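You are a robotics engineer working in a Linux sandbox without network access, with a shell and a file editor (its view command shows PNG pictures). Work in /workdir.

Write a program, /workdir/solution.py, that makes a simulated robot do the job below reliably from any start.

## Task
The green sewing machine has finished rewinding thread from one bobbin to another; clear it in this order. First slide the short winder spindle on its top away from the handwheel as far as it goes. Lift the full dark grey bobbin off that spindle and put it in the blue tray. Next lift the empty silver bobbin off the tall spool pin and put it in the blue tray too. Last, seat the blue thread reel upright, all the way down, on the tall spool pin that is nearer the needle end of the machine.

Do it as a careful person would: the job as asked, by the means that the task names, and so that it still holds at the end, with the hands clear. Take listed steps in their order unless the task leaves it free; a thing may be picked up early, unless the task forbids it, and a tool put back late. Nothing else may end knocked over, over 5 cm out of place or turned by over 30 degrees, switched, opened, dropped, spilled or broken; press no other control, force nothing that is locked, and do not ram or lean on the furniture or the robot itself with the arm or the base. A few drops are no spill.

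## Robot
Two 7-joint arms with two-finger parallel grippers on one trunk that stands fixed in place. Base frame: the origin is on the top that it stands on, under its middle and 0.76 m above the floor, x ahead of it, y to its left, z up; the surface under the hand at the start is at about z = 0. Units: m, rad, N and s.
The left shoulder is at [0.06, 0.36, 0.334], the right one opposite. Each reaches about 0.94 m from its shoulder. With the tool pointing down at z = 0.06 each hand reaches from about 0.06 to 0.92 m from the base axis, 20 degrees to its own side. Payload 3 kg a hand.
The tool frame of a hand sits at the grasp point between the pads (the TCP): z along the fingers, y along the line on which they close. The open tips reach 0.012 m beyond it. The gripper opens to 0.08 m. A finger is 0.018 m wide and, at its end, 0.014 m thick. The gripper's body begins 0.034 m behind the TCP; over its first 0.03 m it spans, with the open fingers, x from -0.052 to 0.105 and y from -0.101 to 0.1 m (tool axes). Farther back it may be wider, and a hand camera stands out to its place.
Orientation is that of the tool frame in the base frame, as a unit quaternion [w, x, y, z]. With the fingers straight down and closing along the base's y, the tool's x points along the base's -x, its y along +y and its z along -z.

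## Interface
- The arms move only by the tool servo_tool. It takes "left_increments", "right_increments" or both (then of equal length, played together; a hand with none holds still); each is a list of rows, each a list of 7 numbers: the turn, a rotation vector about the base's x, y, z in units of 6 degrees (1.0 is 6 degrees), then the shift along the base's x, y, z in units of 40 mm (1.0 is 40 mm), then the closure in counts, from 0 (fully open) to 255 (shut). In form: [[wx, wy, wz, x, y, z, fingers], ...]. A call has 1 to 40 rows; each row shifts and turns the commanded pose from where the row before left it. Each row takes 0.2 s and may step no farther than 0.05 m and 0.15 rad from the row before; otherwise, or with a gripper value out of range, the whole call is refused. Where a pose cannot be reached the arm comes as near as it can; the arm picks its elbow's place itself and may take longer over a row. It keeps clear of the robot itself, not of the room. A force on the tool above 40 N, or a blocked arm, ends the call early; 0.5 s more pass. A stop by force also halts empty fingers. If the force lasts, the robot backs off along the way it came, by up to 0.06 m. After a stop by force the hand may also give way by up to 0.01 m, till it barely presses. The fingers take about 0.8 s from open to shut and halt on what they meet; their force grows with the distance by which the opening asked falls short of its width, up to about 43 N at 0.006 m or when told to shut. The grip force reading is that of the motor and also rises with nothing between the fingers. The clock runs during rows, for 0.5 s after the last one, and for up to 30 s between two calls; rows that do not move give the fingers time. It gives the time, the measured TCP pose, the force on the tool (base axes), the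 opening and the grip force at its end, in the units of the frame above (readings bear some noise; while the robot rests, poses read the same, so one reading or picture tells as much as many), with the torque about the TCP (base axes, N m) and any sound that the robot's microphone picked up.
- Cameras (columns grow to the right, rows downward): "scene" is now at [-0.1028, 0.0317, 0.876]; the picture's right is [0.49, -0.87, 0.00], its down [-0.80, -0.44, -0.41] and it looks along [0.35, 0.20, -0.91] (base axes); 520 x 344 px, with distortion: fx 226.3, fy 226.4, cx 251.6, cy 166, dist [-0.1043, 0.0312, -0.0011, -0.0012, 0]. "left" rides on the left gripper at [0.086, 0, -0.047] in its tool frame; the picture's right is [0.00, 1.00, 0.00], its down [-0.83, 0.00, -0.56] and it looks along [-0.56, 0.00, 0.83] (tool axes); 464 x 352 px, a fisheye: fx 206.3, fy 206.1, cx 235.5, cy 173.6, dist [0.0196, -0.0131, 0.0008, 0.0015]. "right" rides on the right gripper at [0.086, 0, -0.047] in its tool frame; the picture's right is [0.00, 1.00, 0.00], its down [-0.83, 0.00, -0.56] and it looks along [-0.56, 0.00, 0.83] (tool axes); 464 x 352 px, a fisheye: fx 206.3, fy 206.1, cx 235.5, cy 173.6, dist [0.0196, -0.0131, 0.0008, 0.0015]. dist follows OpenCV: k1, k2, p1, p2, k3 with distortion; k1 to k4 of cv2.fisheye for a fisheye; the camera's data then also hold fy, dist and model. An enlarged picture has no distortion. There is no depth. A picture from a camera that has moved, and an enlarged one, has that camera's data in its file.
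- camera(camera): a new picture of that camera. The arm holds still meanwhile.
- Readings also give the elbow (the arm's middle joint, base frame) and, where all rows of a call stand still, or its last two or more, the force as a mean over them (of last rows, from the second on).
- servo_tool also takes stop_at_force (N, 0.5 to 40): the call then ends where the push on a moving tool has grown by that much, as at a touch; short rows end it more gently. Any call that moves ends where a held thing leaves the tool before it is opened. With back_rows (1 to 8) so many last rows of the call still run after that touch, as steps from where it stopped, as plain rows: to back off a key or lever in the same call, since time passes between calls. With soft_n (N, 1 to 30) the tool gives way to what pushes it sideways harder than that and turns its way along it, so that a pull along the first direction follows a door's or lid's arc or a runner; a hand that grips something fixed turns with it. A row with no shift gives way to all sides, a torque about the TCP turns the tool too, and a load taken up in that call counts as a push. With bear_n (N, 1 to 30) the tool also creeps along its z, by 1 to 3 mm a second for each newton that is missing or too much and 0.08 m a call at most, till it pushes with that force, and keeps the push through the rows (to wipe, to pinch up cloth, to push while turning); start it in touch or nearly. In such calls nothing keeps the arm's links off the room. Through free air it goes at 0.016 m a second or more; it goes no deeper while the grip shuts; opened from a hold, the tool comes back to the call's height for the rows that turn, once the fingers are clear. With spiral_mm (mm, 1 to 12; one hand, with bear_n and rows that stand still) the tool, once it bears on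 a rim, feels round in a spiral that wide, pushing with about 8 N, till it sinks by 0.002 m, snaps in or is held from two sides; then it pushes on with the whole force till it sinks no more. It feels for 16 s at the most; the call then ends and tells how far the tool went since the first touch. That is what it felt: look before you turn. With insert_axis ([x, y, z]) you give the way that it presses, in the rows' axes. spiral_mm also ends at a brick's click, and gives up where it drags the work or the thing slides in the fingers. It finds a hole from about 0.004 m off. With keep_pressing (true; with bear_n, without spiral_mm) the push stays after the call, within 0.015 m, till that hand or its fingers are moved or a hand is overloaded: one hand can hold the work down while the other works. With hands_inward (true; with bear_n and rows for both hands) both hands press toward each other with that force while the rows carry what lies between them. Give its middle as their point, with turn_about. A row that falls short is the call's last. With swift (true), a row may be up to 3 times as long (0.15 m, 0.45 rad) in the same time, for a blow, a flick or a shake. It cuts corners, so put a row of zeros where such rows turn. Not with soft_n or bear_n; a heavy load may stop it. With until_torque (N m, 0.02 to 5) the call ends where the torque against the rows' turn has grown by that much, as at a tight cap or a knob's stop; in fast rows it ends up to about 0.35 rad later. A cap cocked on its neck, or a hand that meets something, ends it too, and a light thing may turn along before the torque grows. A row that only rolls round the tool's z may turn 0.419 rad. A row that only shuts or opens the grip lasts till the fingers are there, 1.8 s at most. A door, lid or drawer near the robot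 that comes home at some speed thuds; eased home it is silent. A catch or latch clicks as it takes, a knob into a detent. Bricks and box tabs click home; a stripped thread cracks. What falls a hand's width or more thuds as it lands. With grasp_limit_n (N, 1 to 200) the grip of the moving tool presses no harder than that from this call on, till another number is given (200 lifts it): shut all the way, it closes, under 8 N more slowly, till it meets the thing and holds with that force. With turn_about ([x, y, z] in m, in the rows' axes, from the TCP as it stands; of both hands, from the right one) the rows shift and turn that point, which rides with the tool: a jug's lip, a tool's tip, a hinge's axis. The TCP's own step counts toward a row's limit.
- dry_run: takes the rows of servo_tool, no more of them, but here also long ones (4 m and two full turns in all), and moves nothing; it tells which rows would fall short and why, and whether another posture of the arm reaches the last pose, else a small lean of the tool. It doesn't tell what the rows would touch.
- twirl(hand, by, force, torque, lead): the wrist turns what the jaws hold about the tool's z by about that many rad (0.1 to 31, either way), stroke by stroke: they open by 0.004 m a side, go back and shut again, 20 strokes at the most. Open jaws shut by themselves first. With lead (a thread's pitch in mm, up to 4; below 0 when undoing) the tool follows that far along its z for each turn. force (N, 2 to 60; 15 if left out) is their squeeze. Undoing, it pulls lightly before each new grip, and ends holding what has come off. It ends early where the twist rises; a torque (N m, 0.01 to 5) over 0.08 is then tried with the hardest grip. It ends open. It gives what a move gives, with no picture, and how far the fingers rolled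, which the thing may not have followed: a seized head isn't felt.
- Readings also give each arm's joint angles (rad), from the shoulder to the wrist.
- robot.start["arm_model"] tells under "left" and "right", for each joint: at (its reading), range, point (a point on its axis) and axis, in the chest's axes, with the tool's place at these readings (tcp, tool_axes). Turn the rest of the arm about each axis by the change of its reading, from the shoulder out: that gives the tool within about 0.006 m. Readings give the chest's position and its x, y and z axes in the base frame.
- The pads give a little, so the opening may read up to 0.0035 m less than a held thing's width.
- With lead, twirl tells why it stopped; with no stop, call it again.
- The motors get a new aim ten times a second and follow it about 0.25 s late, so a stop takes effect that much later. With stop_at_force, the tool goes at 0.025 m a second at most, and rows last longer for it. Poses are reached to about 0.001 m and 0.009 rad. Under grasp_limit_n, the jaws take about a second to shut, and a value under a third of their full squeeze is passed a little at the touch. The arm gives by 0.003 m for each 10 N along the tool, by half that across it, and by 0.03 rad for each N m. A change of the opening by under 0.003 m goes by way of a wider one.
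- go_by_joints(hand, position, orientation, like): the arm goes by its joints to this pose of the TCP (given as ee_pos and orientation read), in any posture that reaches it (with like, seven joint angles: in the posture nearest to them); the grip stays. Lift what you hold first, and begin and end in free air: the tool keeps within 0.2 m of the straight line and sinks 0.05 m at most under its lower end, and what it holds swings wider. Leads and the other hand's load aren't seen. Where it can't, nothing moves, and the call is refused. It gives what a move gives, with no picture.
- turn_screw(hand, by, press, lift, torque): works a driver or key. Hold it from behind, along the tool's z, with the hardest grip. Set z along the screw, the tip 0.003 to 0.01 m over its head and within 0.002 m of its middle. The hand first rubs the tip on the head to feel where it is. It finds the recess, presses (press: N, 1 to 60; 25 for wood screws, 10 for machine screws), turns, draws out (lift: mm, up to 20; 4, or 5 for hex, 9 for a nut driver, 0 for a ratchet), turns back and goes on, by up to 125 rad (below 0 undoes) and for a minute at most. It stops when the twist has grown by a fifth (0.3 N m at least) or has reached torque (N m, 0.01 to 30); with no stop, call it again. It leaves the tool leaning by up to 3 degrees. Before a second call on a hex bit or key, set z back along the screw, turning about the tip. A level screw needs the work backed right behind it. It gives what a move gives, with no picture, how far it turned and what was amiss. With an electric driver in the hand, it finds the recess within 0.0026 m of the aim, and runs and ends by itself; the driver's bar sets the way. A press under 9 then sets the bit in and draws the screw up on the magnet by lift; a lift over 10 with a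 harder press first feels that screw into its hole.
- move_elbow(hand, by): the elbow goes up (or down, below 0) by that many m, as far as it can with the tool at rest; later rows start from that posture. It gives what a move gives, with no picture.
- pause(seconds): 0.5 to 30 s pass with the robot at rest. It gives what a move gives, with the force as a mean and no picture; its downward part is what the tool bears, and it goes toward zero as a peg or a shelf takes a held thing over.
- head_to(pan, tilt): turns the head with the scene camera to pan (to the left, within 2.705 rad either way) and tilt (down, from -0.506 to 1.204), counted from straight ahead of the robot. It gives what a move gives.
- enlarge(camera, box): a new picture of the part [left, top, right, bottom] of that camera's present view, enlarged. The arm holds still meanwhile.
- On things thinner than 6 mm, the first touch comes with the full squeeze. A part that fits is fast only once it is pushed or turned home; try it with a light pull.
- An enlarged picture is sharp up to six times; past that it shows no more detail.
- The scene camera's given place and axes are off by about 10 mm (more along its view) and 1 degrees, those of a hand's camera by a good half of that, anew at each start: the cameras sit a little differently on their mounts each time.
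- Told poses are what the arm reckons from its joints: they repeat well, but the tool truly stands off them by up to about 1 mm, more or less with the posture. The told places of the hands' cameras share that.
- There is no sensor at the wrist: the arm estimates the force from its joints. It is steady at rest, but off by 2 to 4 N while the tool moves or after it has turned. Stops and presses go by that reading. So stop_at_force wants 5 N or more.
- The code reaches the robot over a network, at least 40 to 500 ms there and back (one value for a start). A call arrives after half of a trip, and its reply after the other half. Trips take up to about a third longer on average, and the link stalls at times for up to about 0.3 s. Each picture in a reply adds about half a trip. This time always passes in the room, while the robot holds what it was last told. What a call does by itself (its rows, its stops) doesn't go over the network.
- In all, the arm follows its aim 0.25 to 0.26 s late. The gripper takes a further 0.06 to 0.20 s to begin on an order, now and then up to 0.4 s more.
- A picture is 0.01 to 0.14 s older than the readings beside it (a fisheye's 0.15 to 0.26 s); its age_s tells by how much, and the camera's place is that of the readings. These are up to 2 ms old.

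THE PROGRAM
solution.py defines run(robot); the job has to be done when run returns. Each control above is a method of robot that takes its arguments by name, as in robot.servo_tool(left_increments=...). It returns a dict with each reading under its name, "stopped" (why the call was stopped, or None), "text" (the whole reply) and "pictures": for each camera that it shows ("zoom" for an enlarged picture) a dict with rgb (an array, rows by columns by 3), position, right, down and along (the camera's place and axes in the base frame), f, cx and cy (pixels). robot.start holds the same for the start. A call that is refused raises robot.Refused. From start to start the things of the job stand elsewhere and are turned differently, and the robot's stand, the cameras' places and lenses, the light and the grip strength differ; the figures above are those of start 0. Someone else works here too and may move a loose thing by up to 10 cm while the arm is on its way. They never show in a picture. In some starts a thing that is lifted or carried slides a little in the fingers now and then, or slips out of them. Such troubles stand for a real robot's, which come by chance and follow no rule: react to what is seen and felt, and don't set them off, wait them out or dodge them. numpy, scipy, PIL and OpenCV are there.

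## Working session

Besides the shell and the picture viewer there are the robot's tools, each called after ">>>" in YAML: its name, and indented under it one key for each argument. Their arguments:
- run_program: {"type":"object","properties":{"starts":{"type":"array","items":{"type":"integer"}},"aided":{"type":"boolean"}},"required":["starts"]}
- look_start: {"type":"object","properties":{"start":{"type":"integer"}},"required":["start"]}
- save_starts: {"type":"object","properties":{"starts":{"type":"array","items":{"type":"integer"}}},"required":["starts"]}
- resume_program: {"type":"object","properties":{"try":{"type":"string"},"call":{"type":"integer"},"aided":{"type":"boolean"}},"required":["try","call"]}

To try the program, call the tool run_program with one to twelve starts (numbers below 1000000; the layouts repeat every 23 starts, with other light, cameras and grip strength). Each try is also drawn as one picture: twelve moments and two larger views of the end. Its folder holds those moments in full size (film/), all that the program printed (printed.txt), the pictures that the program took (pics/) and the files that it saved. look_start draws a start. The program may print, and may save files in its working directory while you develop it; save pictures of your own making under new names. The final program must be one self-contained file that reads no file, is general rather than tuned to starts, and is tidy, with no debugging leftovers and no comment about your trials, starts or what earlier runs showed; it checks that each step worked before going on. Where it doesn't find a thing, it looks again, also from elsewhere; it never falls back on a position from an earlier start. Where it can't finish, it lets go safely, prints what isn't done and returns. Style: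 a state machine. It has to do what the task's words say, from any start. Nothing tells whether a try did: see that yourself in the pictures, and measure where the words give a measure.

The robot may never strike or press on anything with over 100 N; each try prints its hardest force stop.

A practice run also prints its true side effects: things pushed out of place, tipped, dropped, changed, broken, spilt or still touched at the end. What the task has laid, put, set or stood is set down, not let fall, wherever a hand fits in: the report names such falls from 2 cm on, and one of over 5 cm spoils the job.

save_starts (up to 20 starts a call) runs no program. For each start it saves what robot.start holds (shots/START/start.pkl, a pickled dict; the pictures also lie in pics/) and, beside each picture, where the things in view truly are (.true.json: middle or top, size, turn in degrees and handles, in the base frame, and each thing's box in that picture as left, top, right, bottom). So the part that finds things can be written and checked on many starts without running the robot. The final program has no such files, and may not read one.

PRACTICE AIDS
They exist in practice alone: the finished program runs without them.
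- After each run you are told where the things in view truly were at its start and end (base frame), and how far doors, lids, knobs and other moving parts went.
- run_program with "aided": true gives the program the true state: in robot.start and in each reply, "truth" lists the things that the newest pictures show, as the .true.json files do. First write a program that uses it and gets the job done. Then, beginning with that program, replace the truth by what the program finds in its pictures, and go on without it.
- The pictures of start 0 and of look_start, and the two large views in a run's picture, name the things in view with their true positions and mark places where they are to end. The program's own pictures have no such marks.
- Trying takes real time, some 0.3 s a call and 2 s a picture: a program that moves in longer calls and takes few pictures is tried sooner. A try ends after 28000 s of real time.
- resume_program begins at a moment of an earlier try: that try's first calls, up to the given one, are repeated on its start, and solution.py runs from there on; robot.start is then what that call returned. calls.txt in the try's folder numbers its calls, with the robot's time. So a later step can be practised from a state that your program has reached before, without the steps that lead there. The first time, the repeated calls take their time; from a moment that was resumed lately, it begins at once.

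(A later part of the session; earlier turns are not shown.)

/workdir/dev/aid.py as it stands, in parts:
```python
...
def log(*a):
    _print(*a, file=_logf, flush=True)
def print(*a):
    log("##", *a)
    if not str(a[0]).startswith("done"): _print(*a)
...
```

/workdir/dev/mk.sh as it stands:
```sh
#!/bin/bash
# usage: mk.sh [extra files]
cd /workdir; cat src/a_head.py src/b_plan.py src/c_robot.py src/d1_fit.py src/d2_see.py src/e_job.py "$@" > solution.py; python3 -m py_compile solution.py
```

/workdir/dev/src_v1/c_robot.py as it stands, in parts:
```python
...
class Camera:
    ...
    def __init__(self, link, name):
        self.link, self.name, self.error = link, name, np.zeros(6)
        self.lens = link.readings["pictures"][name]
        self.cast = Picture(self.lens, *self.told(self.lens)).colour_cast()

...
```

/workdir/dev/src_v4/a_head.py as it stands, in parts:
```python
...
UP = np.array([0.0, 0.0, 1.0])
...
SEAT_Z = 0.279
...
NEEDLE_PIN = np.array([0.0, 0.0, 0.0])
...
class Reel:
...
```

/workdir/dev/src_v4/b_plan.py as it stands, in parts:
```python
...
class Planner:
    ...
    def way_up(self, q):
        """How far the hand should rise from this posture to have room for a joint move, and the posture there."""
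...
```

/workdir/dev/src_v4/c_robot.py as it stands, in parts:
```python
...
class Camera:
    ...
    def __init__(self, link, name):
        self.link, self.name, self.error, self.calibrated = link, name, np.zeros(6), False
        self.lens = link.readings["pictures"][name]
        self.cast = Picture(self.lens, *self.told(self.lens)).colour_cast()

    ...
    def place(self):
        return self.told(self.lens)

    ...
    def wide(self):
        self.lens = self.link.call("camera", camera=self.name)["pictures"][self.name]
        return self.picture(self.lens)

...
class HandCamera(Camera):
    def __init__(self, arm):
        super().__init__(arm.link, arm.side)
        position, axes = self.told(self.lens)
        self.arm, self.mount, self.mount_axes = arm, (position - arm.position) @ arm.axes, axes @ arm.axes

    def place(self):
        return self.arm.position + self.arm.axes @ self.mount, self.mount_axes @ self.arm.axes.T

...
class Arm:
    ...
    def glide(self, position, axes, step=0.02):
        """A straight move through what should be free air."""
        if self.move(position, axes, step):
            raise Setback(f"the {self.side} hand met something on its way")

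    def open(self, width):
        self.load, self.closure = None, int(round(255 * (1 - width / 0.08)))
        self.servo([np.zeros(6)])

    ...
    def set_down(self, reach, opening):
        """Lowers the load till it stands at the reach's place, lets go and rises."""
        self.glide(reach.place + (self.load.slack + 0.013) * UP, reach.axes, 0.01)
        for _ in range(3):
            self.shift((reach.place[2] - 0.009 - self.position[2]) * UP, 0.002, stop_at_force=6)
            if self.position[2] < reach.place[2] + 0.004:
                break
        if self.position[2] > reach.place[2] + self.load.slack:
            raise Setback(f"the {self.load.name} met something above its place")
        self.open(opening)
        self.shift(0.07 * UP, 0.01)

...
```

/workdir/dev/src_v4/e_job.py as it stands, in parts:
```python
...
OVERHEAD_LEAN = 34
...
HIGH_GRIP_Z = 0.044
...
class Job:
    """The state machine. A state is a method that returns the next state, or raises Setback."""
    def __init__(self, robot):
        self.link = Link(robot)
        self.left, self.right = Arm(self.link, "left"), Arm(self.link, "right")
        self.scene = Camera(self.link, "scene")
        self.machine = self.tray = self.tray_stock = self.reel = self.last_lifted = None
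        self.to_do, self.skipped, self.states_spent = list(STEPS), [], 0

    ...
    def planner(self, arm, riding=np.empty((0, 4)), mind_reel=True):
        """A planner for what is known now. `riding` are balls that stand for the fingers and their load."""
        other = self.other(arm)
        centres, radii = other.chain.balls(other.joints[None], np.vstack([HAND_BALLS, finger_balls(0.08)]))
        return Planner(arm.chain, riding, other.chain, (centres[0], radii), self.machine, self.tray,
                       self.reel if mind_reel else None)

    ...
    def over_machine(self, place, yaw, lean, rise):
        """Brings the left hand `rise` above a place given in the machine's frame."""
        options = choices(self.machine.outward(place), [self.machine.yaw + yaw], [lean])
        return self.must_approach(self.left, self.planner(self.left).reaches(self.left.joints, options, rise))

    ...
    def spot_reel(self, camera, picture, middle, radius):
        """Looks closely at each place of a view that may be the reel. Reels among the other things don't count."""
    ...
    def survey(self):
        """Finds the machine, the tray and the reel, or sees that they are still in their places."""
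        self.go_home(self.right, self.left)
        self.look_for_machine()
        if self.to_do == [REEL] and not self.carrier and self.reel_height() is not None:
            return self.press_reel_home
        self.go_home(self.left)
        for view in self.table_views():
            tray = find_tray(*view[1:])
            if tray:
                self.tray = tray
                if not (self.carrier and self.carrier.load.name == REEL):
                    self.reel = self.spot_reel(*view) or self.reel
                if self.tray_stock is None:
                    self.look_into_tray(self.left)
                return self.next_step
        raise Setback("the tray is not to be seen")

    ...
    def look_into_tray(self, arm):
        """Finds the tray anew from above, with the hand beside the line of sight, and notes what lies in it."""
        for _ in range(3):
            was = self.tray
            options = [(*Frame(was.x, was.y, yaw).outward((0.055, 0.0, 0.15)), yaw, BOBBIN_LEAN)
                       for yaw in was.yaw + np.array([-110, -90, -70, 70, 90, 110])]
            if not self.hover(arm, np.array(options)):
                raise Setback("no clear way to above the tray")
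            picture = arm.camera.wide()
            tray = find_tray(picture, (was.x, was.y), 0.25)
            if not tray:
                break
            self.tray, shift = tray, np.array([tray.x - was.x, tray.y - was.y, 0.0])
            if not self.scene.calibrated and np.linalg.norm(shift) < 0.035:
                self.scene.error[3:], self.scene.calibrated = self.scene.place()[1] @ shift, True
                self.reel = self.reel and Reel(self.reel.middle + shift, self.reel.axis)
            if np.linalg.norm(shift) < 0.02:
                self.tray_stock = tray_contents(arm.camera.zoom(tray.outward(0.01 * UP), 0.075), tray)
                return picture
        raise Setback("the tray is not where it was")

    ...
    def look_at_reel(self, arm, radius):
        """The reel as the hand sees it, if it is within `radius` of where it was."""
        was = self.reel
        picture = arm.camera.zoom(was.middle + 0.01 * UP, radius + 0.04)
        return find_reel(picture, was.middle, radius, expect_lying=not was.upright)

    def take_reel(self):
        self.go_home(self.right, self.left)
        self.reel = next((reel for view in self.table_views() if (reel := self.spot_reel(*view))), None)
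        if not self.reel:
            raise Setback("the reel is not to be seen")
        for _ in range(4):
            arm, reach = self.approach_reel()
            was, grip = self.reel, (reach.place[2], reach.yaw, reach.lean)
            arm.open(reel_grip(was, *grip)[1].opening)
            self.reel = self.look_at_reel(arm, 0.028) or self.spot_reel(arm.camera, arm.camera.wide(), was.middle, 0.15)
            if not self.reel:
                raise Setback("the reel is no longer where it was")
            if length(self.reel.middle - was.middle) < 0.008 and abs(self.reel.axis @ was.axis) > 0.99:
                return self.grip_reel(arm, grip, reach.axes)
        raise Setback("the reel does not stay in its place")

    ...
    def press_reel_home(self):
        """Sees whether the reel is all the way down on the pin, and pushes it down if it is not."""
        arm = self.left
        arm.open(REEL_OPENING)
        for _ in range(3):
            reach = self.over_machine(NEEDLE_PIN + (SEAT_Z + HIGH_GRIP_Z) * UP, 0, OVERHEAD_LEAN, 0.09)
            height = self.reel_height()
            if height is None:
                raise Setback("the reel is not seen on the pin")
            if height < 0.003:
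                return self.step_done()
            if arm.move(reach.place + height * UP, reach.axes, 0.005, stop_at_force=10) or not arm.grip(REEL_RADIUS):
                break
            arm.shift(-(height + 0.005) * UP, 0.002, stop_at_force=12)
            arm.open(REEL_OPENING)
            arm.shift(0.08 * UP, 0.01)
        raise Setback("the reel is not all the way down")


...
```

>>> run_program:
  starts: [62,63,64,65,66,67,68]

```text
start 62: the program ran to its end; ended at 196 s after 135 calls; force stops 0; side effects: none; picture: runs/034_start62/film.png
truly, at the start (base frame, m): bobbin middle [0.362, 0.229, 0.287], turned 0.0 degrees; blue bobbin tray top [0.23, 0.07, 0.003], turned 85.0 degrees; empty bobbin middle [0.39, 0.402, 0.285], turned 0.0 degrees; thread reel middle [0.038, 0.176, 0.028], turned 24.0 degrees; green sewing machine left spool pin top [0.39, 0.402, 0.279], turned -90.0 degrees; green sewing machine carry grip middle [0.368, 0.338, 0.28], turned to -0.0 degrees (shut 0.0, open 90.0); green sewing machine tension dial middle [0.315, 0.433, 0.228], turned to 60.0 degrees (shut 0.0, open 180.0); green sewing machine run button middle [0.318, 0.433, 0.203], slid to -0.0 (shut 0.0, open 0.003); green sewing machine stitch length slider middle [0.314, 0.279, 0.223], slid to 0.022 (shut 0.0, open 0.033); green sewing machine handwheel middle [0.37, 0.187, 0.218], turned to -0.0 degrees (shut 0.0, open 360.0)
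truly, at the end (base frame, m): bobbin middle [0.247, 0.052, 0.01], turned 121.0 degrees; blue bobbin tray top [0.23, 0.07, 0.003], turned 85.0 degrees; empty bobbin middle [0.213, 0.091, 0.01], turned 176.0 degrees; thread reel middle [0.39, 0.402, 0.307], turned 79.0 degrees; green sewing machine left spool pin top [0.39, 0.402, 0.279], turned -90.0 degrees; green sewing machine presser foot lever middle [0.433, 0.492, 0.151], turned to 69.8 degrees (shut 0.0, open 70.0); green sewing machine carry grip middle [0.368, 0.338, 0.28], turned to -0.0 degrees (shut 0.0, open 90.0); green sewing machine tension dial middle [0.316, 0.433, 0.228], turned to 60.0 degrees (shut 0.0, open 180.0); lid middle [0.565, 0.69, 0.069], turned -90.0 degrees; button jar middle [0.565, 0.69, 0.037], turned -90.0 degrees; thread cone middle [0.485, 0.72, 0.048], turned 0.0 degrees; green sewing machine winder shaft middle [0.362, 0.24, 0.283], turned to -3.5 degrees (shut 0.0, open 360.0); green sewing machine middle [0.367, 0.386, 0.172], turned -90.0 degrees
truly, parts that move: green sewing machine carry grip turns from 0 (shut) to 90 (open) degrees: -0 at the start, -0 to -0 on the way, -0 at the end; green sewing machine tension dial turns from 0 (shut) to 180 (open) degrees: 60 at the start, 60 to 60 on the way, 60 at the end; green sewing machine run button slides from 0 (shut) to 3 (open) mm: -0 at the start, -0 to -0 on the way, -0 at the end; green sewing machine stitch length slider slides from 0 (shut) to 33 (open) mm: 22 at the start, 22 to 22 on the way, 22 at the end; green sewing machine handwheel turns from 0 (shut) to 360 (open) degrees: -0 at the start, -0 to -0 on the way, 0 at the end; green sewing machine presser foot lever turns from 0 (shut) to 70 (open) degrees: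 70 at the start, 69.8 to 70 on the way, 69.8 at the end; green sewing machine presser foot slides from 0 (shut) to 7 (open) mm: 7 at the start, 7 to 7 on the way, 7 at the end; green sewing machine stitch dial turns from 0 (shut) to 250 (open) degrees: 0 at the start, 0 to 0 on the way, 0 at the end

start 63: the program ran to its end; ended at 272 s after 164 calls; force stops 0; side effects: none; picture: runs/034_start63/film.png
truly, at the start (base frame, m): green sewing machine bobbin winder middle [0.312, 0.229, 0.278], slid to 0.011 (shut 0.0, open 0.011); bobbin middle [0.312, 0.229, 0.287], turned 0.0 degrees; blue bobbin tray top [0.18, 0.07, 0.003], turned 85.0 degrees; empty bobbin middle [0.34, 0.402, 0.285], turned 0.0 degrees; thread reel middle [0.061, 0.221, 0.028], turned 172.0 degrees; green sewing machine left spool pin top [0.34, 0.402, 0.279], turned -90.0 degrees; green sewing machine carry grip middle [0.318, 0.338, 0.28], turned to -0.0 degrees (shut 0.0, open 90.0); green sewing machine winder shaft middle [0.312, 0.229, 0.283], turned to 0.0 degrees (shut 0.0, open 360.0); green sewing machine tension dial middle [0.265, 0.433, 0.228], turned to 60.0 degrees (shut 0.0, open 180.0); green sewing machine handwheel middle [0.32, 0.187, 0.218], turned to -0.0 degrees (shut 0.0, open 360.0); green sewing machine presser foot lever middle [0.383, 0.492, 0.151], turned to 70.0 degrees (shut 0.0, open 70.0)
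truly, at the end (base frame, m): bobbin middle [0.199, 0.053, 0.01], turned 86.0 degrees; blue bobbin tray top [0.18, 0.07, 0.003], turned 85.0 degrees; empty bobbin middle [0.182, 0.089, 0.01], turned -25.0 degrees; thread reel middle [0.34, 0.402, 0.307], turned -156.0 degrees; green sewing machine left spool pin top [0.34, 0.402, 0.279], turned -90.0 degrees; green sewing machine presser foot lever middle [0.383, 0.492, 0.151], turned to 69.8 degrees (shut 0.0, open 70.0); green sewing machine carry grip middle [0.318, 0.338, 0.28], turned to -0.0 degrees (shut 0.0, open 90.0); lid middle [0.515, 0.69, 0.069], turned -90.0 degrees; green sewing machine tension dial middle [0.265, 0.433, 0.228], turned to 60.0 degrees (shut 0.0, open 180.0); button jar middle [0.515, 0.69, 0.037], turned -90.0 degrees; green sewing machine presser foot middle [0.31, 0.494, 0.111], slid to 0.007 (shut 0.0, open 0.007)
truly, parts that move: green sewing machine bobbin winder slides from 0 (shut) to 11 (open) mm: 11 at the start, -0 to 11 on the way, 0 at the end; green sewing machine carry grip turns from 0 (shut) to 90 (open) degrees: -0 at the start, -0 to -0 on the way, -0 at the end; green sewing machine winder shaft turns from 0 (shut) to 360 (open) degrees: 0 at the start, -9.7 to 0 on the way, -3.2 at the end; green sewing machine tension dial turns from 0 (shut) to 180 (open) degrees: 60 at the start, 60 to 60 on the way, 60 at the end; green sewing machine handwheel turns from 0 (shut) to 360 (open) degrees: -0 at the start, -0 to -0 on the way, 0 at the end; green sewing machine presser foot lever turns from 0 (shut) to 70 (open) degrees: 70 at the start, 69.8 to 70 on the way, 69.8 at the end; green sewing machine presser foot slides from 0 (shut) to 7 (open) mm: 7 at the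 start, 7 to 7 on the way, 7 at the end; green sewing machine stitch length slider slides from 0 (shut) to 33 (open) mm: 22 at the start, 22 to 22 on the way, 22 at the end

start 64: the program ran to its end; ended at 216 s after 141 calls; force stops 0; side effects: none; picture: runs/034_start64/film.png
truly, at the start (base frame, m): green sewing machine bobbin winder middle [0.362, 0.229, 0.278], slid to 0.011 (shut 0.0, open 0.011); bobbin middle [0.362, 0.229, 0.287], turned 0.0 degrees; blue bobbin tray top [0.23, 0.07, 0.003], turned 85.0 degrees; empty bobbin middle [0.39, 0.402, 0.285], turned 0.0 degrees; thread reel middle [0.066, 0.202, 0.028], turned -108.0 degrees; green sewing machine left spool pin top [0.39, 0.402, 0.279], turned -90.0 degrees; green sewing machine carry grip middle [0.368, 0.338, 0.28], turned to -0.0 degrees (shut 0.0, open 90.0); green sewing machine tension dial middle [0.315, 0.433, 0.228], turned to 60.0 degrees (shut 0.0, open 180.0); green sewing machine stitch length slider middle [0.314, 0.279, 0.223], slid to 0.022 (shut 0.0, open 0.033); green sewing machine middle [0.367, 0.386, 0.172], turned -90.0 degrees; green sewing machine handwheel middle [0.37, 0.187, 0.218], turned to -0.0 degrees (shut 0.0, open 360.0)
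truly, at the end (base frame, m): bobbin middle [0.245, 0.048, 0.01], turned 85.0 degrees; blue bobbin tray top [0.23, 0.07, 0.003], turned 85.0 degrees; empty bobbin middle [0.214, 0.087, 0.01], turned 175.0 degrees; thread reel middle [0.39, 0.403, 0.307], turned -33.0 degrees; green sewing machine left spool pin top [0.39, 0.402, 0.279], turned -90.0 degrees; green sewing machine presser foot lever middle [0.433, 0.492, 0.151], turned to 69.8 degrees (shut 0.0, open 70.0); green sewing machine carry grip middle [0.368, 0.338, 0.28], turned to -0.0 degrees (shut 0.0, open 90.0); green sewing machine tension dial middle [0.316, 0.433, 0.228], turned to 60.0 degrees (shut 0.0, open 180.0); lid middle [0.565, 0.69, 0.069], turned -90.0 degrees; button jar middle [0.565, 0.69, 0.037], turned -90.0 degrees; thread cone middle [0.485, 0.72, 0.048], turned 0.0 degrees; green sewing machine middle [0.367, 0.386, 0.172], turned -90.0 degrees
truly, parts that move: green sewing machine bobbin winder slides from 0 (shut) to 11 (open) mm: 11 at the start, -0 to 11 on the way, 0 at the end; green sewing machine carry grip turns from 0 (shut) to 90 (open) degrees: -0 at the start, -0 to -0 on the way, -0 at the end; green sewing machine tension dial turns from 0 (shut) to 180 (open) degrees: 60 at the start, 60 to 60 on the way, 60 at the end; green sewing machine stitch length slider slides from 0 (shut) to 33 (open) mm: 22 at the start, 22 to 22 on the way, 22 at the end; green sewing machine handwheel turns from 0 (shut) to 360 (open) degrees: -0 at the start, -0 to -0 on the way, 0 at the end; green sewing machine stitch dial turns from 0 (shut) to 250 (open) degrees: 0 at the start, 0 to 0 on the way, 0 at the end; green sewing machine reverse lever slides from 0 (shut) to 12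 (open) mm: -0 at the start, -0 to -0 on the way, -0 at the end; green sewing machine bobbin cover slides from 0 (shut) to 27 (open) mm: 0 at the start, 0 to 0 on the way, 0 at the end

start 65: the program ran to its end; ended at 210 s after 139 calls; force stops 0; side effects: none; picture: runs/034_start65/film.png
truly, at the start (base frame, m): bobbin middle [0.312, 0.229, 0.287], turned 0.0 degrees; blue bobbin tray top [0.18, 0.07, 0.003], turned 85.0 degrees; empty bobbin middle [0.34, 0.402, 0.285], turned 0.0 degrees; thread reel middle [0.28, 0.107, 0.028], turned -61.0 degrees; green sewing machine left spool pin top [0.34, 0.402, 0.279], turned -90.0 degrees; green sewing machine handwheel middle [0.32, 0.187, 0.218], turned to -0.0 degrees (shut 0.0, open 360.0); green sewing machine carry grip middle [0.318, 0.338, 0.28], turned to -0.0 degrees (shut 0.0, open 90.0); green sewing machine tension dial middle [0.265, 0.433, 0.228], turned to 60.0 degrees (shut 0.0, open 180.0)
truly, at the end (base frame, m): bobbin middle [0.186, 0.09, 0.01], turned -85.0 degrees; blue bobbin tray top [0.18, 0.07, 0.003], turned 85.0 degrees; empty bobbin middle [0.188, 0.048, 0.01], turned 5.0 degrees; thread reel middle [0.34, 0.403, 0.307], turned -2.0 degrees; green sewing machine left spool pin top [0.34, 0.402, 0.279], turned -90.0 degrees; green sewing machine presser foot lever middle [0.383, 0.492, 0.151], turned to 69.8 degrees (shut 0.0, open 70.0); green sewing machine carry grip middle [0.318, 0.338, 0.28], turned to -0.0 degrees (shut 0.0, open 90.0); lid middle [0.515, 0.69, 0.069], turned -90.0 degrees; green sewing machine tension dial middle [0.265, 0.433, 0.228], turned to 60.0 degrees (shut 0.0, open 180.0); button jar middle [0.515, 0.69, 0.037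], turned -90.0 degrees; green sewing machine presser foot middle [0.31, 0.494, 0.111], slid to 0.007 (shut 0.0, open 0.007)
truly, parts that move: green sewing machine handwheel turns from 0 (shut) to 360 (open) degrees: -0 at the start, -0 to -0 on the way, -0 at the end; green sewing machine carry grip turns from 0 (shut) to 90 (open) degrees: -0 at the start, -0 to -0 on the way, -0 at the end; green sewing machine tension dial turns from 0 (shut) to 180 (open) degrees: 60 at the start, 60 to 60 on the way, 60 at the end; green sewing machine presser foot lever turns from 0 (shut) to 70 (open) degrees: 70 at the start, 69.8 to 70 on the way, 69.8 at the end; green sewing machine stitch length slider slides from 0 (shut) to 33 (open) mm: 22 at the start, 22 to 22 on the way, 22 at the end; green sewing machine stitch dial turns from 0 (shut) to 250 (open) degrees: 0 at the start, 0 to 0 on the way, 0 at the end; green sewing machine reverse lever slides from 0 (shut) to 12 (open) mm: -0 at the start, -0 to -0 on the way, -0 at the end; green sewing machine bobbin cover slides from 0 (shut) to 27 (open) mm: 0 at the start, 0 to 0 on the way, 0 at the end

start 66: the program ran to its end; ended at 381 s after 197 calls; force stops 0; side effects: none; picture: runs/034_start66/film.png
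truly, at the start (base frame, m): bobbin middle [0.362, 0.179, 0.287], turned 0.0 degrees; blue bobbin tray top [0.23, 0.02, 0.003], turned 85.0 degrees; empty bobbin middle [0.39, 0.352, 0.285], turned 0.0 degrees; thread reel middle [0.151, 0.25, 0.028], turned 84.0 degrees; green sewing machine left spool pin top [0.39, 0.352, 0.279], turned -90.0 degrees; green sewing machine tension dial middle [0.315, 0.383, 0.228], turned to 60.0 degrees (shut 0.0, open 180.0); green sewing machine carry grip middle [0.368, 0.288, 0.28], turned to -0.0 degrees (shut 0.0, open 90.0); green sewing machine handwheel middle [0.37, 0.137, 0.218], turned to -0.0 degrees (shut 0.0, open 360.0); green sewing machine stitch length slider middle [0.314, 0.229, 0.223], slid to 0.022 (shut 0.0, open 0.033); green sewing machine presser foot middle [0.36, 0.444, 0.111], slid to 0.007 (shut 0.0, open 0.007)
truly, at the end (base frame, m): bobbin middle [0.244, 0.002, 0.01], turned 85.0 degrees; blue bobbin tray top [0.23, 0.02, 0.003], turned 85.0 degrees; empty bobbin middle [0.228, 0.038, 0.01], turned -24.0 degrees; thread reel middle [0.39, 0.352, 0.307], turned 113.0 degrees; green sewing machine left spool pin top [0.39, 0.352, 0.279], turned -90.0 degrees; green sewing machine presser foot lever middle [0.433, 0.442, 0.151], turned to 69.7 degrees (shut 0.0, open 70.0); lid middle [0.565, 0.64, 0.069], turned -90.0 degrees; green sewing machine tension dial middle [0.316, 0.383, 0.228], turned to 60.0 degrees (shut 0.0, open 180.0); green sewing machine carry grip middle [0.368, 0.288, 0.28], turned to -0.0 degrees (shut 0.0, open 90.0); thread cone middle [0.485, 0.67, 0.048], turned 0.0 degrees; button jar middle [0.565, 0.64, 0.037], turned -90.0 degrees; green sewing machine presser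 foot middle [0.36, 0.444, 0.111], slid to 0.007 (shut 0.0, open 0.007)
truly, parts that move: green sewing machine tension dial turns from 0 (shut) to 180 (open) degrees: 60 at the start, 60 to 60 on the way, 60 at the end; green sewing machine carry grip turns from 0 (shut) to 90 (open) degrees: -0 at the start, -0 to -0 on the way, -0 at the end; green sewing machine handwheel turns from 0 (shut) to 360 (open) degrees: -0 at the start, -0 to -0 on the way, 0 at the end; green sewing machine stitch length slider slides from 0 (shut) to 33 (open) mm: 22 at the start, 22 to 22 on the way, 22 at the end; green sewing machine presser foot slides from 0 (shut) to 7 (open) mm: 7 at the start, 7 to 7 on the way, 7 at the end; green sewing machine stitch dial turns from 0 (shut) to 250 (open) degrees: 0 at the start, 0 to 0 on the way, 0 at the end; green sewing machine reverse lever slides from 0 (shut) to 12 (open) mm: -0 at the start, -0 to -0 on the way, -0 at the end; green sewing machine bobbin cover slides from 0 (shut) to 27 (open) mm: 0 at the start, 0 to 0 on the way, 0 at the end
move_reel: the thread reel is no longer between the fingers

start 67: the program ran to its end; ended at 329 s after 164 calls; force stops 0; side effects: none; picture: runs/034_start67/film.png
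truly, at the start (base frame, m): bobbin middle [0.312, 0.229, 0.287], turned 0.0 degrees; blue bobbin tray top [0.18, 0.07, 0.003], turned 85.0 degrees; empty bobbin middle [0.34, 0.402, 0.285], turned 0.0 degrees; thread reel middle [0.064, 0.063, 0.028], turned 131.0 degrees; green sewing machine left spool pin top [0.34, 0.402, 0.279], turned -90.0 degrees; green sewing machine carry grip middle [0.318, 0.338, 0.28], turned to -0.0 degrees (shut 0.0, open 90.0); green sewing machine tension dial middle [0.265, 0.433, 0.228], turned to 60.0 degrees (shut 0.0, open 180.0); green sewing machine run button middle [0.268, 0.433, 0.203], slid to -0.0 (shut 0.0, open 0.003); green sewing machine handwheel middle [0.32, 0.187, 0.218], turned to -0.0 degrees (shut 0.0, open 360.0); green sewing machine presser foot lever middle [0.383, 0.492, 0.151], turned to 70.0 degrees (shut 0.0, open 70.0); green sewing machine stitch length slider middle [0.264, 0.279, 0.223], slid to 0.022 (shut 0.0, open 0.033); green sewing machine middle [0.317, 0.386, 0.172], turned -90.0 degrees; green sewing machine presser foot middle [0.31, 0.494, 0.111], slid to 0.007 (shut 0.0, open 0.007)
truly, at the end (base frame, m): bobbin middle [0.196, 0.05, 0.01], turned 85.0 degrees; blue bobbin tray top [0.18, 0.07, 0.003], turned 85.0 degrees; empty bobbin middle [0.181, 0.086, 0.01], turned -25.0 degrees; thread reel middle [0.34, 0.401, 0.307], turned 65.0 degrees; green sewing machine left spool pin top [0.34, 0.402, 0.279], turned -90.0 degrees; green sewing machine presser foot lever middle [0.383, 0.492, 0.151], turned to 69.8 degrees (shut 0.0, open 70.0); green sewing machine carry grip middle [0.318, 0.338, 0.28], turned to -0.0 degrees (shut 0.0, open 90.0); lid middle [0.515, 0.69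, 0.069], turned -90.0 degrees; green sewing machine tension dial middle [0.265, 0.433, 0.228], turned to 60.0 degrees (shut 0.0, open 180.0); green sewing machine needle bar middle [0.297, 0.49, 0.131], slid to 0.0004 (shut 0.0, open 0.028); button jar middle [0.515, 0.69, 0.037], turned -90.0 degrees; green sewing machine presser foot middle [0.31, 0.494, 0.111], slid to 0.007 (shut 0.0, open 0.007)
truly, parts that move: green sewing machine carry grip turns from 0 (shut) to 90 (open) degrees: -0 at the start, -0 to -0 on the way, -0 at the end; green sewing machine tension dial turns from 0 (shut) to 180 (open) degrees: 60 at the start, 60 to 60 on the way, 60 at the end; green sewing machine run button slides from 0 (shut) to 3 (open) mm: -0 at the start, -0 to -0 on the way, -0 at the end; green sewing machine handwheel turns from 0 (shut) to 360 (open) degrees: -0 at the start, -0 to -0 on the way, -0 at the end; green sewing machine presser foot lever turns from 0 (shut) to 70 (open) degrees: 70 at the start, 69.8 to 70 on the way, 69.8 at the end; green sewing machine stitch length slider slides from 0 (shut) to 33 (open) mm: 22 at the start, 22 to 22 on the way, 22 at the end; green sewing machine presser foot slides from 0 (shut) to 7 (open) mm: 7 at the start, 7 to 7 on the way, 7 at the end; green sewing machine stitch dial turns from 0 (shut) to 250 (open) degrees: 0 at the start, 0 to 0 on the way, 0 at the end

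start 68: the program ran to its end; ended at 942 s after 528 calls; force stops 0; side effects: none; picture: runs/034_start68/film.png
truly, at the start (base frame, m): bobbin middle [0.362, 0.179, 0.287], turned 0.0 degrees; blue bobbin tray top [0.23, 0.02, 0.003], turned 85.0 degrees; empty bobbin middle [0.39, 0.352, 0.285], turned 0.0 degrees; thread reel middle [0.137, 0.172, 0.028], turned -7.0 degrees; green sewing machine left spool pin top [0.39, 0.352, 0.279], turned -90.0 degrees; green sewing machine carry grip middle [0.368, 0.288, 0.28], turned to -0.0 degrees (shut 0.0, open 90.0); green sewing machine tension dial middle [0.315, 0.383, 0.228], turned to 60.0 degrees (shut 0.0, open 180.0); green sewing machine handwheel middle [0.37, 0.137, 0.218], turned to -0.0 degrees (shut 0.0, open 360.0); green sewing machine stitch length slider middle [0.314, 0.229, 0.223], slid to 0.022 (shut 0.0, open 0.033); green sewing machine presser foot lever middle [0.433, 0.442, 0.151], turned to 70.0 degrees (shut 0.0, open 70.0); green sewing machine middle [0.367, 0.336, 0.172], turned -90.0 degrees
truly, at the end (base frame, m): green sewing machine bobbin winder middle [0.362, 0.19, 0.278], slid to 0.0 (shut 0.0, open 0.011); bobbin middle [0.249, 0.0, 0.01], turned 86.0 degrees; blue bobbin tray top [0.23, 0.02, 0.003], turned 85.0 degrees; empty bobbin middle [0.227, 0.037, 0.01], turned 166.0 degrees; thread reel middle [0.137, 0.172, 0.028], turned -7.0 degrees; green sewing machine left spool pin top [0.39, 0.352, 0.279], turned -90.0 degrees; green sewing machine presser foot lever middle [0.433, 0.442, 0.151], turned to 69.8 degrees (shut 0.0, open 70.0); lid middle [0.565, 0.64, 0.069], turned -90.0 degrees; green sewing machine tension dial middle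 [0.315, 0.383, 0.228], turned to 60.0 degrees (shut 0.0, open 180.0); green sewing machine carry grip middle [0.368, 0.288, 0.28], turned to -0.0 degrees (shut 0.0, open 90.0); thread cone middle [0.485, 0.67, 0.048], turned 0.0 degrees; button jar middle [0.565, 0.64, 0.037], turned -90.0 degrees; green sewing machine presser foot middle [0.36, 0.444, 0.111], slid to 0.007 (shut 0.0, open 0.007)
truly, parts that move: green sewing machine carry grip turns from 0 (shut) to 90 (open) degrees: -0 at the start, -0 to -0 on the way, -0 at the end; green sewing machine tension dial turns from 0 (shut) to 180 (open) degrees: 60 at the start, 60 to 60 on the way, 60 at the end; green sewing machine handwheel turns from 0 (shut) to 360 (open) degrees: -0 at the start, -0 to -0 on the way, 0 at the end; green sewing machine stitch length slider slides from 0 (shut) to 33 (open) mm: 22 at the start, 22 to 22 on the way, 22 at the end; green sewing machine presser foot lever turns from 0 (shut) to 70 (open) degrees: 70 at the start, 69.8 to 70 on the way, 69.8 at the end; green sewing machine presser foot slides from 0 (shut) to 7 (open) mm: 7 at the start, 7 to 7 on the way, 7 at the end; green sewing machine stitch dial turns from 0 (shut) to 250 (open) degrees: 0 at the start, 0 to 0 on the way, 0 at the end; green sewing machine reverse lever slides from 0 (shut) to 12 (open) mm: -0 at the start, -0 to -0 on the way, -0 at the end
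take_reel: the reel is no longer where it was
take_reel: the reel is no longer where it was
take_reel: the reel is no longer where it was
take_reel: the reel is no longer where it was
take_reel: the reel is no longer where it was
take_reel: the reel is no longer where it was
take_reel: the reel is no longer where it was
take_reel: the reel is no longer where it was
take_reel: the reel is no longer where it was
take_reel: the reel is no longer where it was
take_reel: the reel is no longer where it was
take_reel: the reel is no longer where it was
not done: seat the thread reel on its spool pin
```

```bash
cd /workdir; python3 dev/lg.py '034_*' | cut -c1-250 | head -70; sed -n '/take_reel/,$p' runs/034_start68/log.txt | head -40 | cut -c1-200
```

```text
== 034_start62 survey@0/0 slide@28/22 stow@53/38 take@80/58 stow@99/72 take@128/94 seat@162/113 press@190/129 withdraw@193/134
   low: mount_error=0.9 deck=0.85 tray=0.94 reel=0.96 bobbin=0.71 felt=0.88 held_reel=0.97 reel_height_on_pin=0.9
    p11 find_reel None [0.48, 0.55, 0.47]
    p18 find_reel None [0.52, 0.59, 0.28]
== 034_start63 survey@0/0 slide@26/20 stow@53/36 take@80/56 stow@102/71 take@130/92 move@179/114 take@199/122 seat@232/140 press@265/158 withdraw@268/162
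   low: mount_error=0.91 deck=0.84 tray=0.98 reel=0.69 bobbin=0.58 felt=0.84 held_reel=0.98 reel_height_on_pin=0.94
    [163.3] approach right [0.0651 0.2225 0.034 ] yaw -67 lean 55.799500793883674 room 0.020 [1.22 0.44 
    [188.4] approach right [0.32  0.1   0.034] yaw -90 lean 55.799500793883674 room 0.021 [0.89 0.32 0.0
== 034_start64 survey@0/0 slide@35/28 stow@61/44 take@88/64 stow@110/78 take@137/100 seat@173/118 press@209/135 withdraw@212/140
   low: mount_error=0.85 deck=0.81 tray=0.99 reel=0.76 bobbin=0.6 felt=0.91 held_reel=0.97 reel_height_on_pin=0.79
    servo_tool t 203.6 at [0.3907, 0.4021, 0.3182] F [-2.5, -0.7, 1.6] w 0.0277 stopped None {'the left tool went since the first touch': [-0.0016, 0.001, -0.0582]}
== 034_start65 survey@0/0 slide@32/25 stow@58/41 take@86/62 stow@109/76 take@136/97 seat@172/115 press@202/132 withdraw@205/137
   low: mount_error=0.87 deck=0.83 tray=0.98 reel=0.91 bobbin=0.63 felt=0.91 held_reel=0.96 reel_height_on_pin=0.96
== 034_start66 survey@0/0 slide@30/21 stow@59/37 take@88/57 stow@111/72 take@144/93 move@189/112 regroup@198/115 survey@203/118 take@221/131 move@260/149 take@288/158 seat@324/175 press@372/191 withdraw@376/195
   low: mount_error=0.77 deck=0.79 tray=0.95 reel=0.57 bobbin=0.65 felt=0.88 held_reel=0.97 reel_height_on_pin=1
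    p18 find_reel None [0.43, 0.41, 0.44]
    go_by_joints t 198.0 at [0.3066, 0.0505, 0.1114] F [-1.2, -0.2, -0.3] w 0.0 stopped stopped (left hand): the held thing left the tool; the commanded pose is now the measured one {'stopped (left hand)': 'the held thing left the too
    ## move_reel: the thread reel is no longer between the fingers
    p29 reel_height_on_pin None [0.19, 0.21, 0.19, 0.17, 0.17]
    [240.9] approach right [0.0636 0.1207 0.0175] yaw 261 lean -20.0 room 0.019 [ 0.53  0.73  1.02  2.16
    [277.1] approach right [0.34  0.04  0.044] yaw -60 lean 70.0 room 0.003 [-0.14  0.55  0.77  2.39  1.
    servo_tool t 368.3 at [0.3936, 0.3509, 0.3143] F [-1.5, 0.2, 7.1] w 0.0267 stopped None {'the left tool went since the first touch': [0.0008, 0.0008, -0.0641]}
== 034_start67 survey@0/0 slide@34/21 stow@67/37 take@100/57 stow@128/71 take@163/92 move@216/113 take@241/123 seat@283/142 press@319/158 withdraw@323/162
   low: mount_error=0.87 deck=0.8 tray=0.97 reel=0.86 bobbin=0.68 felt=0.91 held_reel=0.99 reel_height_on_pin=0.96
    [197.1] approach right [0.0633 0.062  0.034 ] yaw 64 lean 51.58926530638057 room 0.012 [0.89 0.61 0.
    [229.3] approach right [0.3   0.08  0.034] yaw -50 lean 51.58926530638057 room 0.032 [0.51 0.37 0.36
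== 034_start68 survey@0/0 slide@44/30 stow@76/46 take@108/66 stow@134/81 take@170/103 regroup@196/121 survey@208/123 take@234/141 regroup@257/156 survey@270/158 take@294/176 regroup@323/191 survey@336/193 take@360/210 regroup@384/225 survey@397/227 t
   low: mount_error=0.84 deck=0.73 tray=0.95 reel=0.83 bobbin=0.73 felt=0.88
    p27 find_reel None [0.99, 0.25]
    p29 find_reel None [0.13]
    p30 find_reel None [0.99, 0.24]
    p31 find_reel None [0.06]
    p32 find_reel None [0.12]
    ## take_reel: the reel is no longer where it was
    p36 reel_height_on_pin None [0.21, 0.17, 0.19, 0.17, 0.15]
    p41 find_reel None [0.98, 0.25]
    p43 find_reel None [0.15]
    p44 find_reel None [0.98, 0.22]
    p45 find_reel None [0.05]
    p46 find_reel None [0.13]
    ## take_reel: the reel is no longer where it was
    p50 reel_height_on_pin None [0.17, 0.19, 0.1, 0.19, 0.17]
    p55 find_reel None [0.98, 0.26]
    p57 find_reel None [0.14]
    p58 find_reel None [0.98, 0.25]
    p59 find_reel None [0.04]
    p60 find_reel None [0.13]
    ## take_reel: the reel is no longer where it was
    p64 reel_height_on_pin None [0.23, 0.21, 0.17, 0.1, 0.17]
    p69 find_reel None [0.98, 0.26]
    p71 find_reel None [0.15]
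    p72 find_reel None [0.98, 0.21]
    p73 find_reel None [0.03]
    p74 find_reel None [0.12]
    ## take_reel: the reel is no longer where it was
    p78 reel_height_on_pin None [0.17, 0.15, 0.15, 0.19, 0.19]
    p83 find_reel None [1.0, 0.26]
    p85 find_reel None [0.14]
    p86 find_reel None [1.0, 0.2]
    p87 find_reel None [0.06]
    p88 find_reel None [0.25]
    ## take_reel: the reel is no longer where it was
    p92 reel_height_on_pin None [0.17, 0.17, 0.12, 0.15, 0.15]
    p97 find_reel None [1.0, 0.25]
    p99 find_reel None [0.13]
    p100 find_reel None [1.0, 0.25]
    p101 find_reel None [0.05]
    p102 find_reel None [0.15]
    ## take_reel: the reel is no longer where it was
    p106 reel_height_on_pin None [0.17, 0.17, 0.19, 0.17, 0.19]
[169.7] call 103 take_reel w0.0263/0.0799
    p26 find_reel -> [0.1126 0.1463 0.028 ] [0. 0. 1.] [0.99] 0.4s
  [195.1] approach left [0.1126 0.1463 0.034 ] yaw -24 lean 44.25147386918625 room 0.025 [-0.24 -0.11  1.31  2.85  0.59  1.09  0.12]
    p27 find_reel -> None [0.99, 0.25] 0.9s
    p29 find_reel -> None [0.13] 0.4s
    p30 find_reel -> None [0.99, 0.24] 1.0s
    p31 find_reel -> None [0.06] 0.5s
    p32 find_reel -> None [0.12] 0.5s
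## take_reel: the reel is no longer where it was
[196.3] call 121 regroup w0.0462/0.0799
[207.7] call 123 survey w0.0462/0.0799
    p33 find_machine -> [0.3178 0.2943 0.23  ] [] 0.0s
  [223.8] approach left [0.3628 0.2943 0.46  ] yaw 0 lean 34.0 room 0.109 [-0.86 -0.59  0.77  2.09  0.27  2.08 -0.23]
    p34 find_deck -> (0.3891 0.3499 -0.0) [0.74] 0.6s
  [228.9] approach left [0.4101 0.3369 0.44  ] yaw -0 lean 34.0 room 0.086 [-0.89 -0.39  0.8   2.03  0.17  1.98 -0.2 ]
    p35 find_deck -> (0.3901 0.3507 -0.3) [0.86] 0.8s
    p36 reel_height_on_pin -> None [0.21, 0.17, 0.19, 0.17, 0.15] 1.0s
    p37 find_tray -> (0.2025 -0.0052 -5.0) [1.0] 0.5s
    p38 find_reel -> [0.1126 0.1463 0.028 ] [0. 0. 1.] [0.99] 0.6s
[233.7] call 141 take_reel w0.0462/0.0799
    p40 find_reel -> [0.1126 0.1463 0.028 ] [0. 0. 1.] [0.99] 0.5s
  [255.6] approach left [0.1126 0.1463 0.034 ] yaw -25 lean 45.0 room 0.025 [-0.71  0.14  1.7   2.86  0.32  1.    0.33]
    p41 find_reel -> None [0.98, 0.25] 1.4s
    p43 find_reel -> None [0.15] 0.6s
    p44 find_reel -> None [0.98, 0.22] 1.2s
    p45 find_reel -> None [0.05] 0.4s
    p46 find_reel -> None [0.13] 0.4s
## take_reel: the reel is no longer where it was
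[256.6] call 156 regroup w0.0462/0.0799
[269.8] call 158 survey w0.0462/0.0799
    p47 find_machine -> [0.3177 0.2943 0.23  ] [] 0.0s
  [284.3] approach left [0.3627 0.2943 0.46  ] yaw 0 lean 34.0 room 0.109 [-0.86 -0.59  0.77  2.09  0.27  2.08 -0.24]
    p48 find_deck -> (0.3894 0.3501 -0.0) [0.77] 0.6s
  [288.7] approach left [0.4104 0.3371 0.44  ] yaw -0 lean 34.0 room 0.086 [-0.9  -0.39  0.8   2.03  0.17  1.98 -0.2 ]
    p49 find_deck -> (0.3902 0.3506 -0.3) [0.87] 1.0s
    p50 reel_height_on_pin -> None [0.17, 0.19, 0.1, 0.19, 0.17] 1.1s
    p51 find_tray -> (0.2026 -0.0051 -5.0) [1.0] 0.6s
    p52 find_reel -> [0.1126 0.1463 0.028 ] [0. 0. 1.] [0.99] 0.6s
[293.9] call 176 take_reel w0.0462/0.0799
    p54 find_reel -> [0.1126 0.1463 0.028 ] [0. 0. 1.] [0.99] 0.6s
```

```bash
cd /workdir; cat dev/v3.py | head -30; python3 dev/v3.py 3 400 034_start68:27,28,30
```

```text
"""v3.py COLS SIZE run:pnum ..."""
import sys; sys.path.insert(0,'dev')
from ds import *
cols, size = int(sys.argv[1]), int(sys.argv[2])
rs = []
for a in sys.argv[3:]:
    run, ns = a.split(":")
    for n in ns.split(","):
        rs.append(load(glob.glob(f"/workdir/runs/{run}/p{int(n):03d}_*.pkl")[0]))
sheet([r['data']['rgb'] for r in rs], cols, size, [r['name'].replace('start','')[1:26] for r in rs])
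```

View /workdir/view/m.png

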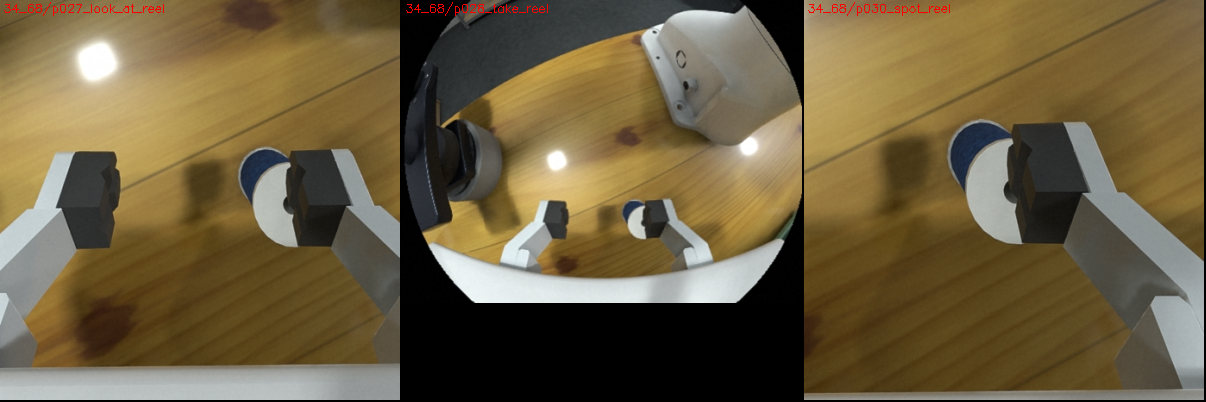

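```bash
cd /workdir; python3 - <<'E'
import glob,re,numpy as np
out=[]
for f in sorted(glob.glob('runs/03[234]_*/log.txt')):
    m=re.findall(r"find_tray -> \(([-\d.]+) ([-\d.]+)",open(f).read())
    if len(m)>1: out.append(round(1000*np.linalg.norm(np.array(m[0],float)-np.array(m[1],float))))
print(sorted(out))
E
python3 - <<'E'
import re
p='/workdir/src/e_job.py'; s=open(p).read()
def rep(a,b):
    global s
    assert s.count(a)==1,a
    s=s.replace(a,b)
rep("""        self.machine = self.tray = self.tray_stock = self.reel = self.last_lifted = None
""","""        self.machine = self.tray = self.tray_seen_by = self.tray_stock = self.reel = self.last_lifted = None
""")
rep("""                self.tray = tray
                if not (self.carrier""","""                self.tray, self.tray_seen_by = tray, view[0]
                if not (self.carrier""")
rep("""        \"\"\"Finds the tray anew from above, with the hand beside the line of sight, and notes what lies in it.\"\"\"
""","""        \"\"\"Finds the tray anew from above, with the hand beside the line of sight, and notes what lies in it.
        Where the head's camera saw the tray last, the difference corrects that camera.\"\"\"
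""")
rep("""            self.tray, shift = tray, np.array([tray.x - was.x, tray.y - was.y, 0.0])
            if not self.scene.calibrated and np.linalg.norm(shift) < 0.035:
                self.scene.error[3:], self.scene.calibrated = self.scene.place()[1] @ shift, True
                self.reel = self.reel and Reel(self.reel.middle + shift, self.reel.axis)
""","""            shift = np.array([tray.x - was.x, tray.y - was.y, 0.0])
            if self.tray_seen_by is self.scene:
                self.scene.error[3:] += self.scene.place()[1] @ shift
                self.reel = self.reel and Reel(self.reel.middle + shift, self.reel.axis)
            self.tray, self.tray_seen_by = tray, arm.camera
""")
rep("""    def take_reel(self):
""","""    def look_round_for_reel(self, arm):
        \"\"\"Looks round where the reel was. As a finger may hide it, the second look is from higher up with them shut.\"\"\"
        middle, opening = self.reel.middle, arm.opening
        reel = self.spot_reel(arm.camera, arm.camera.wide(), middle, 0.15)
        if not reel:
            arm.open(0.004)
            arm.glide(arm.position + self.planner(arm, arm.riding).way_up(arm.joints)[0] * UP, arm.axes)
            reel = self.spot_reel(arm.camera, arm.camera.wide(), middle, 0.15)
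            arm.open(opening)
        return reel

    def take_reel(self):
""")
rep("""self.look_at_reel(arm, 0.028) or self.spot_reel(arm.camera, arm.camera.wide(), was.middle, 0.15)""",
"""self.look_at_reel(arm, 0.028) or self.look_round_for_reel(arm)""")
rep("""        for _ in range(3):
            reach = self.over_machine(NEEDLE_PIN + (SEAT_Z + HIGH_GRIP_Z) * UP, 0, OVERHEAD_LEAN, 0.09)""",
"""        for tolerance in (0.003, 0.005, 0.005):
            reach = self.over_machine(NEEDLE_PIN + (SEAT_Z + HIGH_GRIP_Z) * UP, 0, OVERHEAD_LEAN, 0.09)""")
rep("if height < 0.003:","if height < tolerance:")
open(p,'w').write(s)
p='/workdir/src/c_robot.py'; s=open(p).read()
rep("""        self.link, self.name, self.error, self.calibrated = link, name, np.zeros(6), False
""","""        self.link, self.name, self.error = link, name, np.zeros(6)
""")
rep("""        self.arm, self.mount, self.mount_axes = arm, (position - arm.position) @ arm.axes, axes @ arm.axes
""","""        self.arm, self.calibrated = arm, False
        self.mount, self.mount_axes = (position - arm.position) @ arm.axes, axes @ arm.axes
""")
open(p,'w').write(s)
E
grep -n calibrated src/*.py; sed -n '/take_reel/,$p' runs/034_start66/log.txt | cut -c1-200
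```

```text
[5, 5, 8, 8, 10, 10, 11, 11, 11, 13, 14, 18, 18, 19, 19, 20, 22, 24, 24, 26, 28, 32, 37]
src/c_robot.py:113:        self.arm, self.calibrated = arm, False
src/e_job.py:228:            if not camera.calibrated:
src/e_job.py:232:                    camera.error, camera.calibrated = error, True
src/e_job.py:233:        if not camera.calibrated:
[143.8] call 93 take_reel w0.0265/0.0799
    p24 find_reel -> [0.1534 0.2549 0.028 ] [0. 0. 1.] [1.0] 0.4s
  [176.0] approach left [0.1534 0.2549 0.034 ] yaw -86 lean 55.573089715128475 room 0.021 [-0.5   0.62  1.44  2.87 -0.78  1.5   0.38]
    p25 find_reel -> [0.1501 0.249  0.028 ] [0. 0. 1.] [0.97] 0.4s
    p26 find_reel -> [0.1501 0.249  0.028 ] [0. 0. 1.] [0.76] 0.5s
[189.2] call 112 move_reel w0.0281/0.0799
    go_by_joints t 198.0 at [0.3066, 0.0505, 0.1114] F [-1.2, -0.2, -0.3] w 0.0 stopped stopped (left hand): the held thing left the tool; the commanded pose is now the measured one {'stopped (left ha
## move_reel: the thread reel is no longer between the fingers
[198.0] call 115 regroup w0.0/0.0799
[203.4] call 118 survey w0.01/0.0799
    p27 find_machine -> [0.3532 0.3296 0.23  ] [] 0.0s
  [215.8] approach left [0.3982 0.3296 0.46  ] yaw 0 lean 34.0 room 0.103 [-0.96 -0.47  0.83  2.01  0.2   2.05 -0.25]
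    p28 find_deck -> (0.3888 0.3496 0.1) [0.81] 0.8s
    p29 reel_height_on_pin -> None [0.19, 0.21, 0.19, 0.17, 0.17] 0.8s
    p30 find_tray -> (0.2295 0.0210 -5.8) [1.0] 0.4s
    p31 find_reel -> [0.0611 0.1049 0.0127] [0.153 0.988 0.   ] [0.23, 1.0] 0.9s
[220.8] call 131 take_reel w0.01/0.0799
    p33 find_reel -> [0.0611 0.1049 0.0127] [0.154 0.988 0.   ] [0.25, 1.0] 0.9s
  [240.9] approach right [0.0636 0.1207 0.0175] yaw 261 lean -20.0 room 0.019 [ 0.53  0.73  1.02  2.16 -0.65  1.07 -2.55]
    p34 mount_error -> [-0.0027 -0.0047 -0.0163  0.0051 -0.0004  0.0063] [0.77] 1.6s
    p35 find_reel -> [0.0623 0.102  0.0151] [0.164 0.987 0.   ] [0.21, 0.98] 1.3s
    p36 find_reel -> [0.0628 0.104  0.0155] [0.161 0.987 0.   ] [0.2, 0.84] 1.5s
[259.7] call 149 move_reel w0.01/0.0265
  [277.1] approach right [0.34  0.04  0.044] yaw -60 lean 70.0 room 0.003 [-0.14  0.55  0.77  2.39  1.32  0.89  0.43]
    servo_tool t 283.9 at [0.34, 0.0402, 0.0472] F [0.3, 2.0, 1.9] w 0.0265 stopped touch {}
[287.7] call 158 take_reel w0.01/0.0464
    p38 find_reel -> [0.3408 0.042  0.028 ] [0. 0. 1.] [1.0] 0.5s
  [309.9] approach left [0.3408 0.042  0.034 ] yaw -56 lean 34.36491214979914 room 0.026 [-0.18  0.74  1.09  2.16 -0.63  1.37  0.39]
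    p39 find_reel -> [0.3387 0.0431 0.028 ] [0. 0. 1.] [0.93] 0.6s
    p40 find_reel -> [0.3386 0.043  0.028 ] [0. 0. 1.] [0.96] 0.7s
[323.9] call 175 seat_reel w0.027/0.0464
  [332.3] approach left [0.3888 0.3496 0.313 ] yaw 0 lean 34.36491214979914 room 0.014 [-0.39 -0.34  0.35  2.14  0.07  1.92 -0.08]
    p41 find_felt -> [0.39   0.3507 0.279 ] [1.0] 0.1s
    p42 find_held_reel -> [0.4219 0.3501 0.3904] [ 0.01  -0.004  1.   ] [0.97, 0.97] 4.1s
    servo_tool t 345.4 at [0.3925, 0.3499, 0.3784] F [0.7, -0.7, 0.8] w 0.0267 stopped touch {}
    servo_tool t 368.3 at [0.3936, 0.3509, 0.3143] F [-1.5, 0.2, 7.1] w 0.0267 stopped None {'the left tool went since the first touch': [0.0008, 0.0008, -0.0641]}
[372.5] call 191 press_reel_home w0.0467/0.0464
  [375.5] approach left [0.3888 0.3496 0.323 ] yaw 0 lean 34.0 room 0.019 [-0.35 -0.34  0.32  2.17  0.07  1.89 -0.07]
    p43 reel_height_on_pin -> 0.001832668994286961 [1.0, 1.0, 0.33, 0.33, 0.29] 1.2s
## done: seat the thread reel on its spool pin
[375.5] call 195 withdraw w0.0467/0.0464
```

```bash
cd /workdir; cat dev/onlyreel.py; cat > dev/nocal.py <<'E'


_lit = Job.look_into_tray
def _lit2(self, arm):
    r = _lit(self, arm); self.scene.error[:] = 0; return r
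Job.look_into_tray = _lit2
E
dev/mk.sh dev/aid.py dev/nocal.py dev/onlyreel.py && echo ok
```

```text
_jinit = Job.__init__
def _jinit2(self, robot):
    _jinit(self, robot); self.to_do = [REEL]; self.tray_stock = np.zeros((0, 2))
Job.__init__ = _jinit2
Job.reel_height = lambda self: None
def _stop(self):
    print("READY TO SEAT"); self.put_on_table(self.left, self.free_spots(HIGH_GRIP_Z)); self.to_do = []
_stop.__name__ = "seat_reel"
Job.seat_reel = _stop
ok
```

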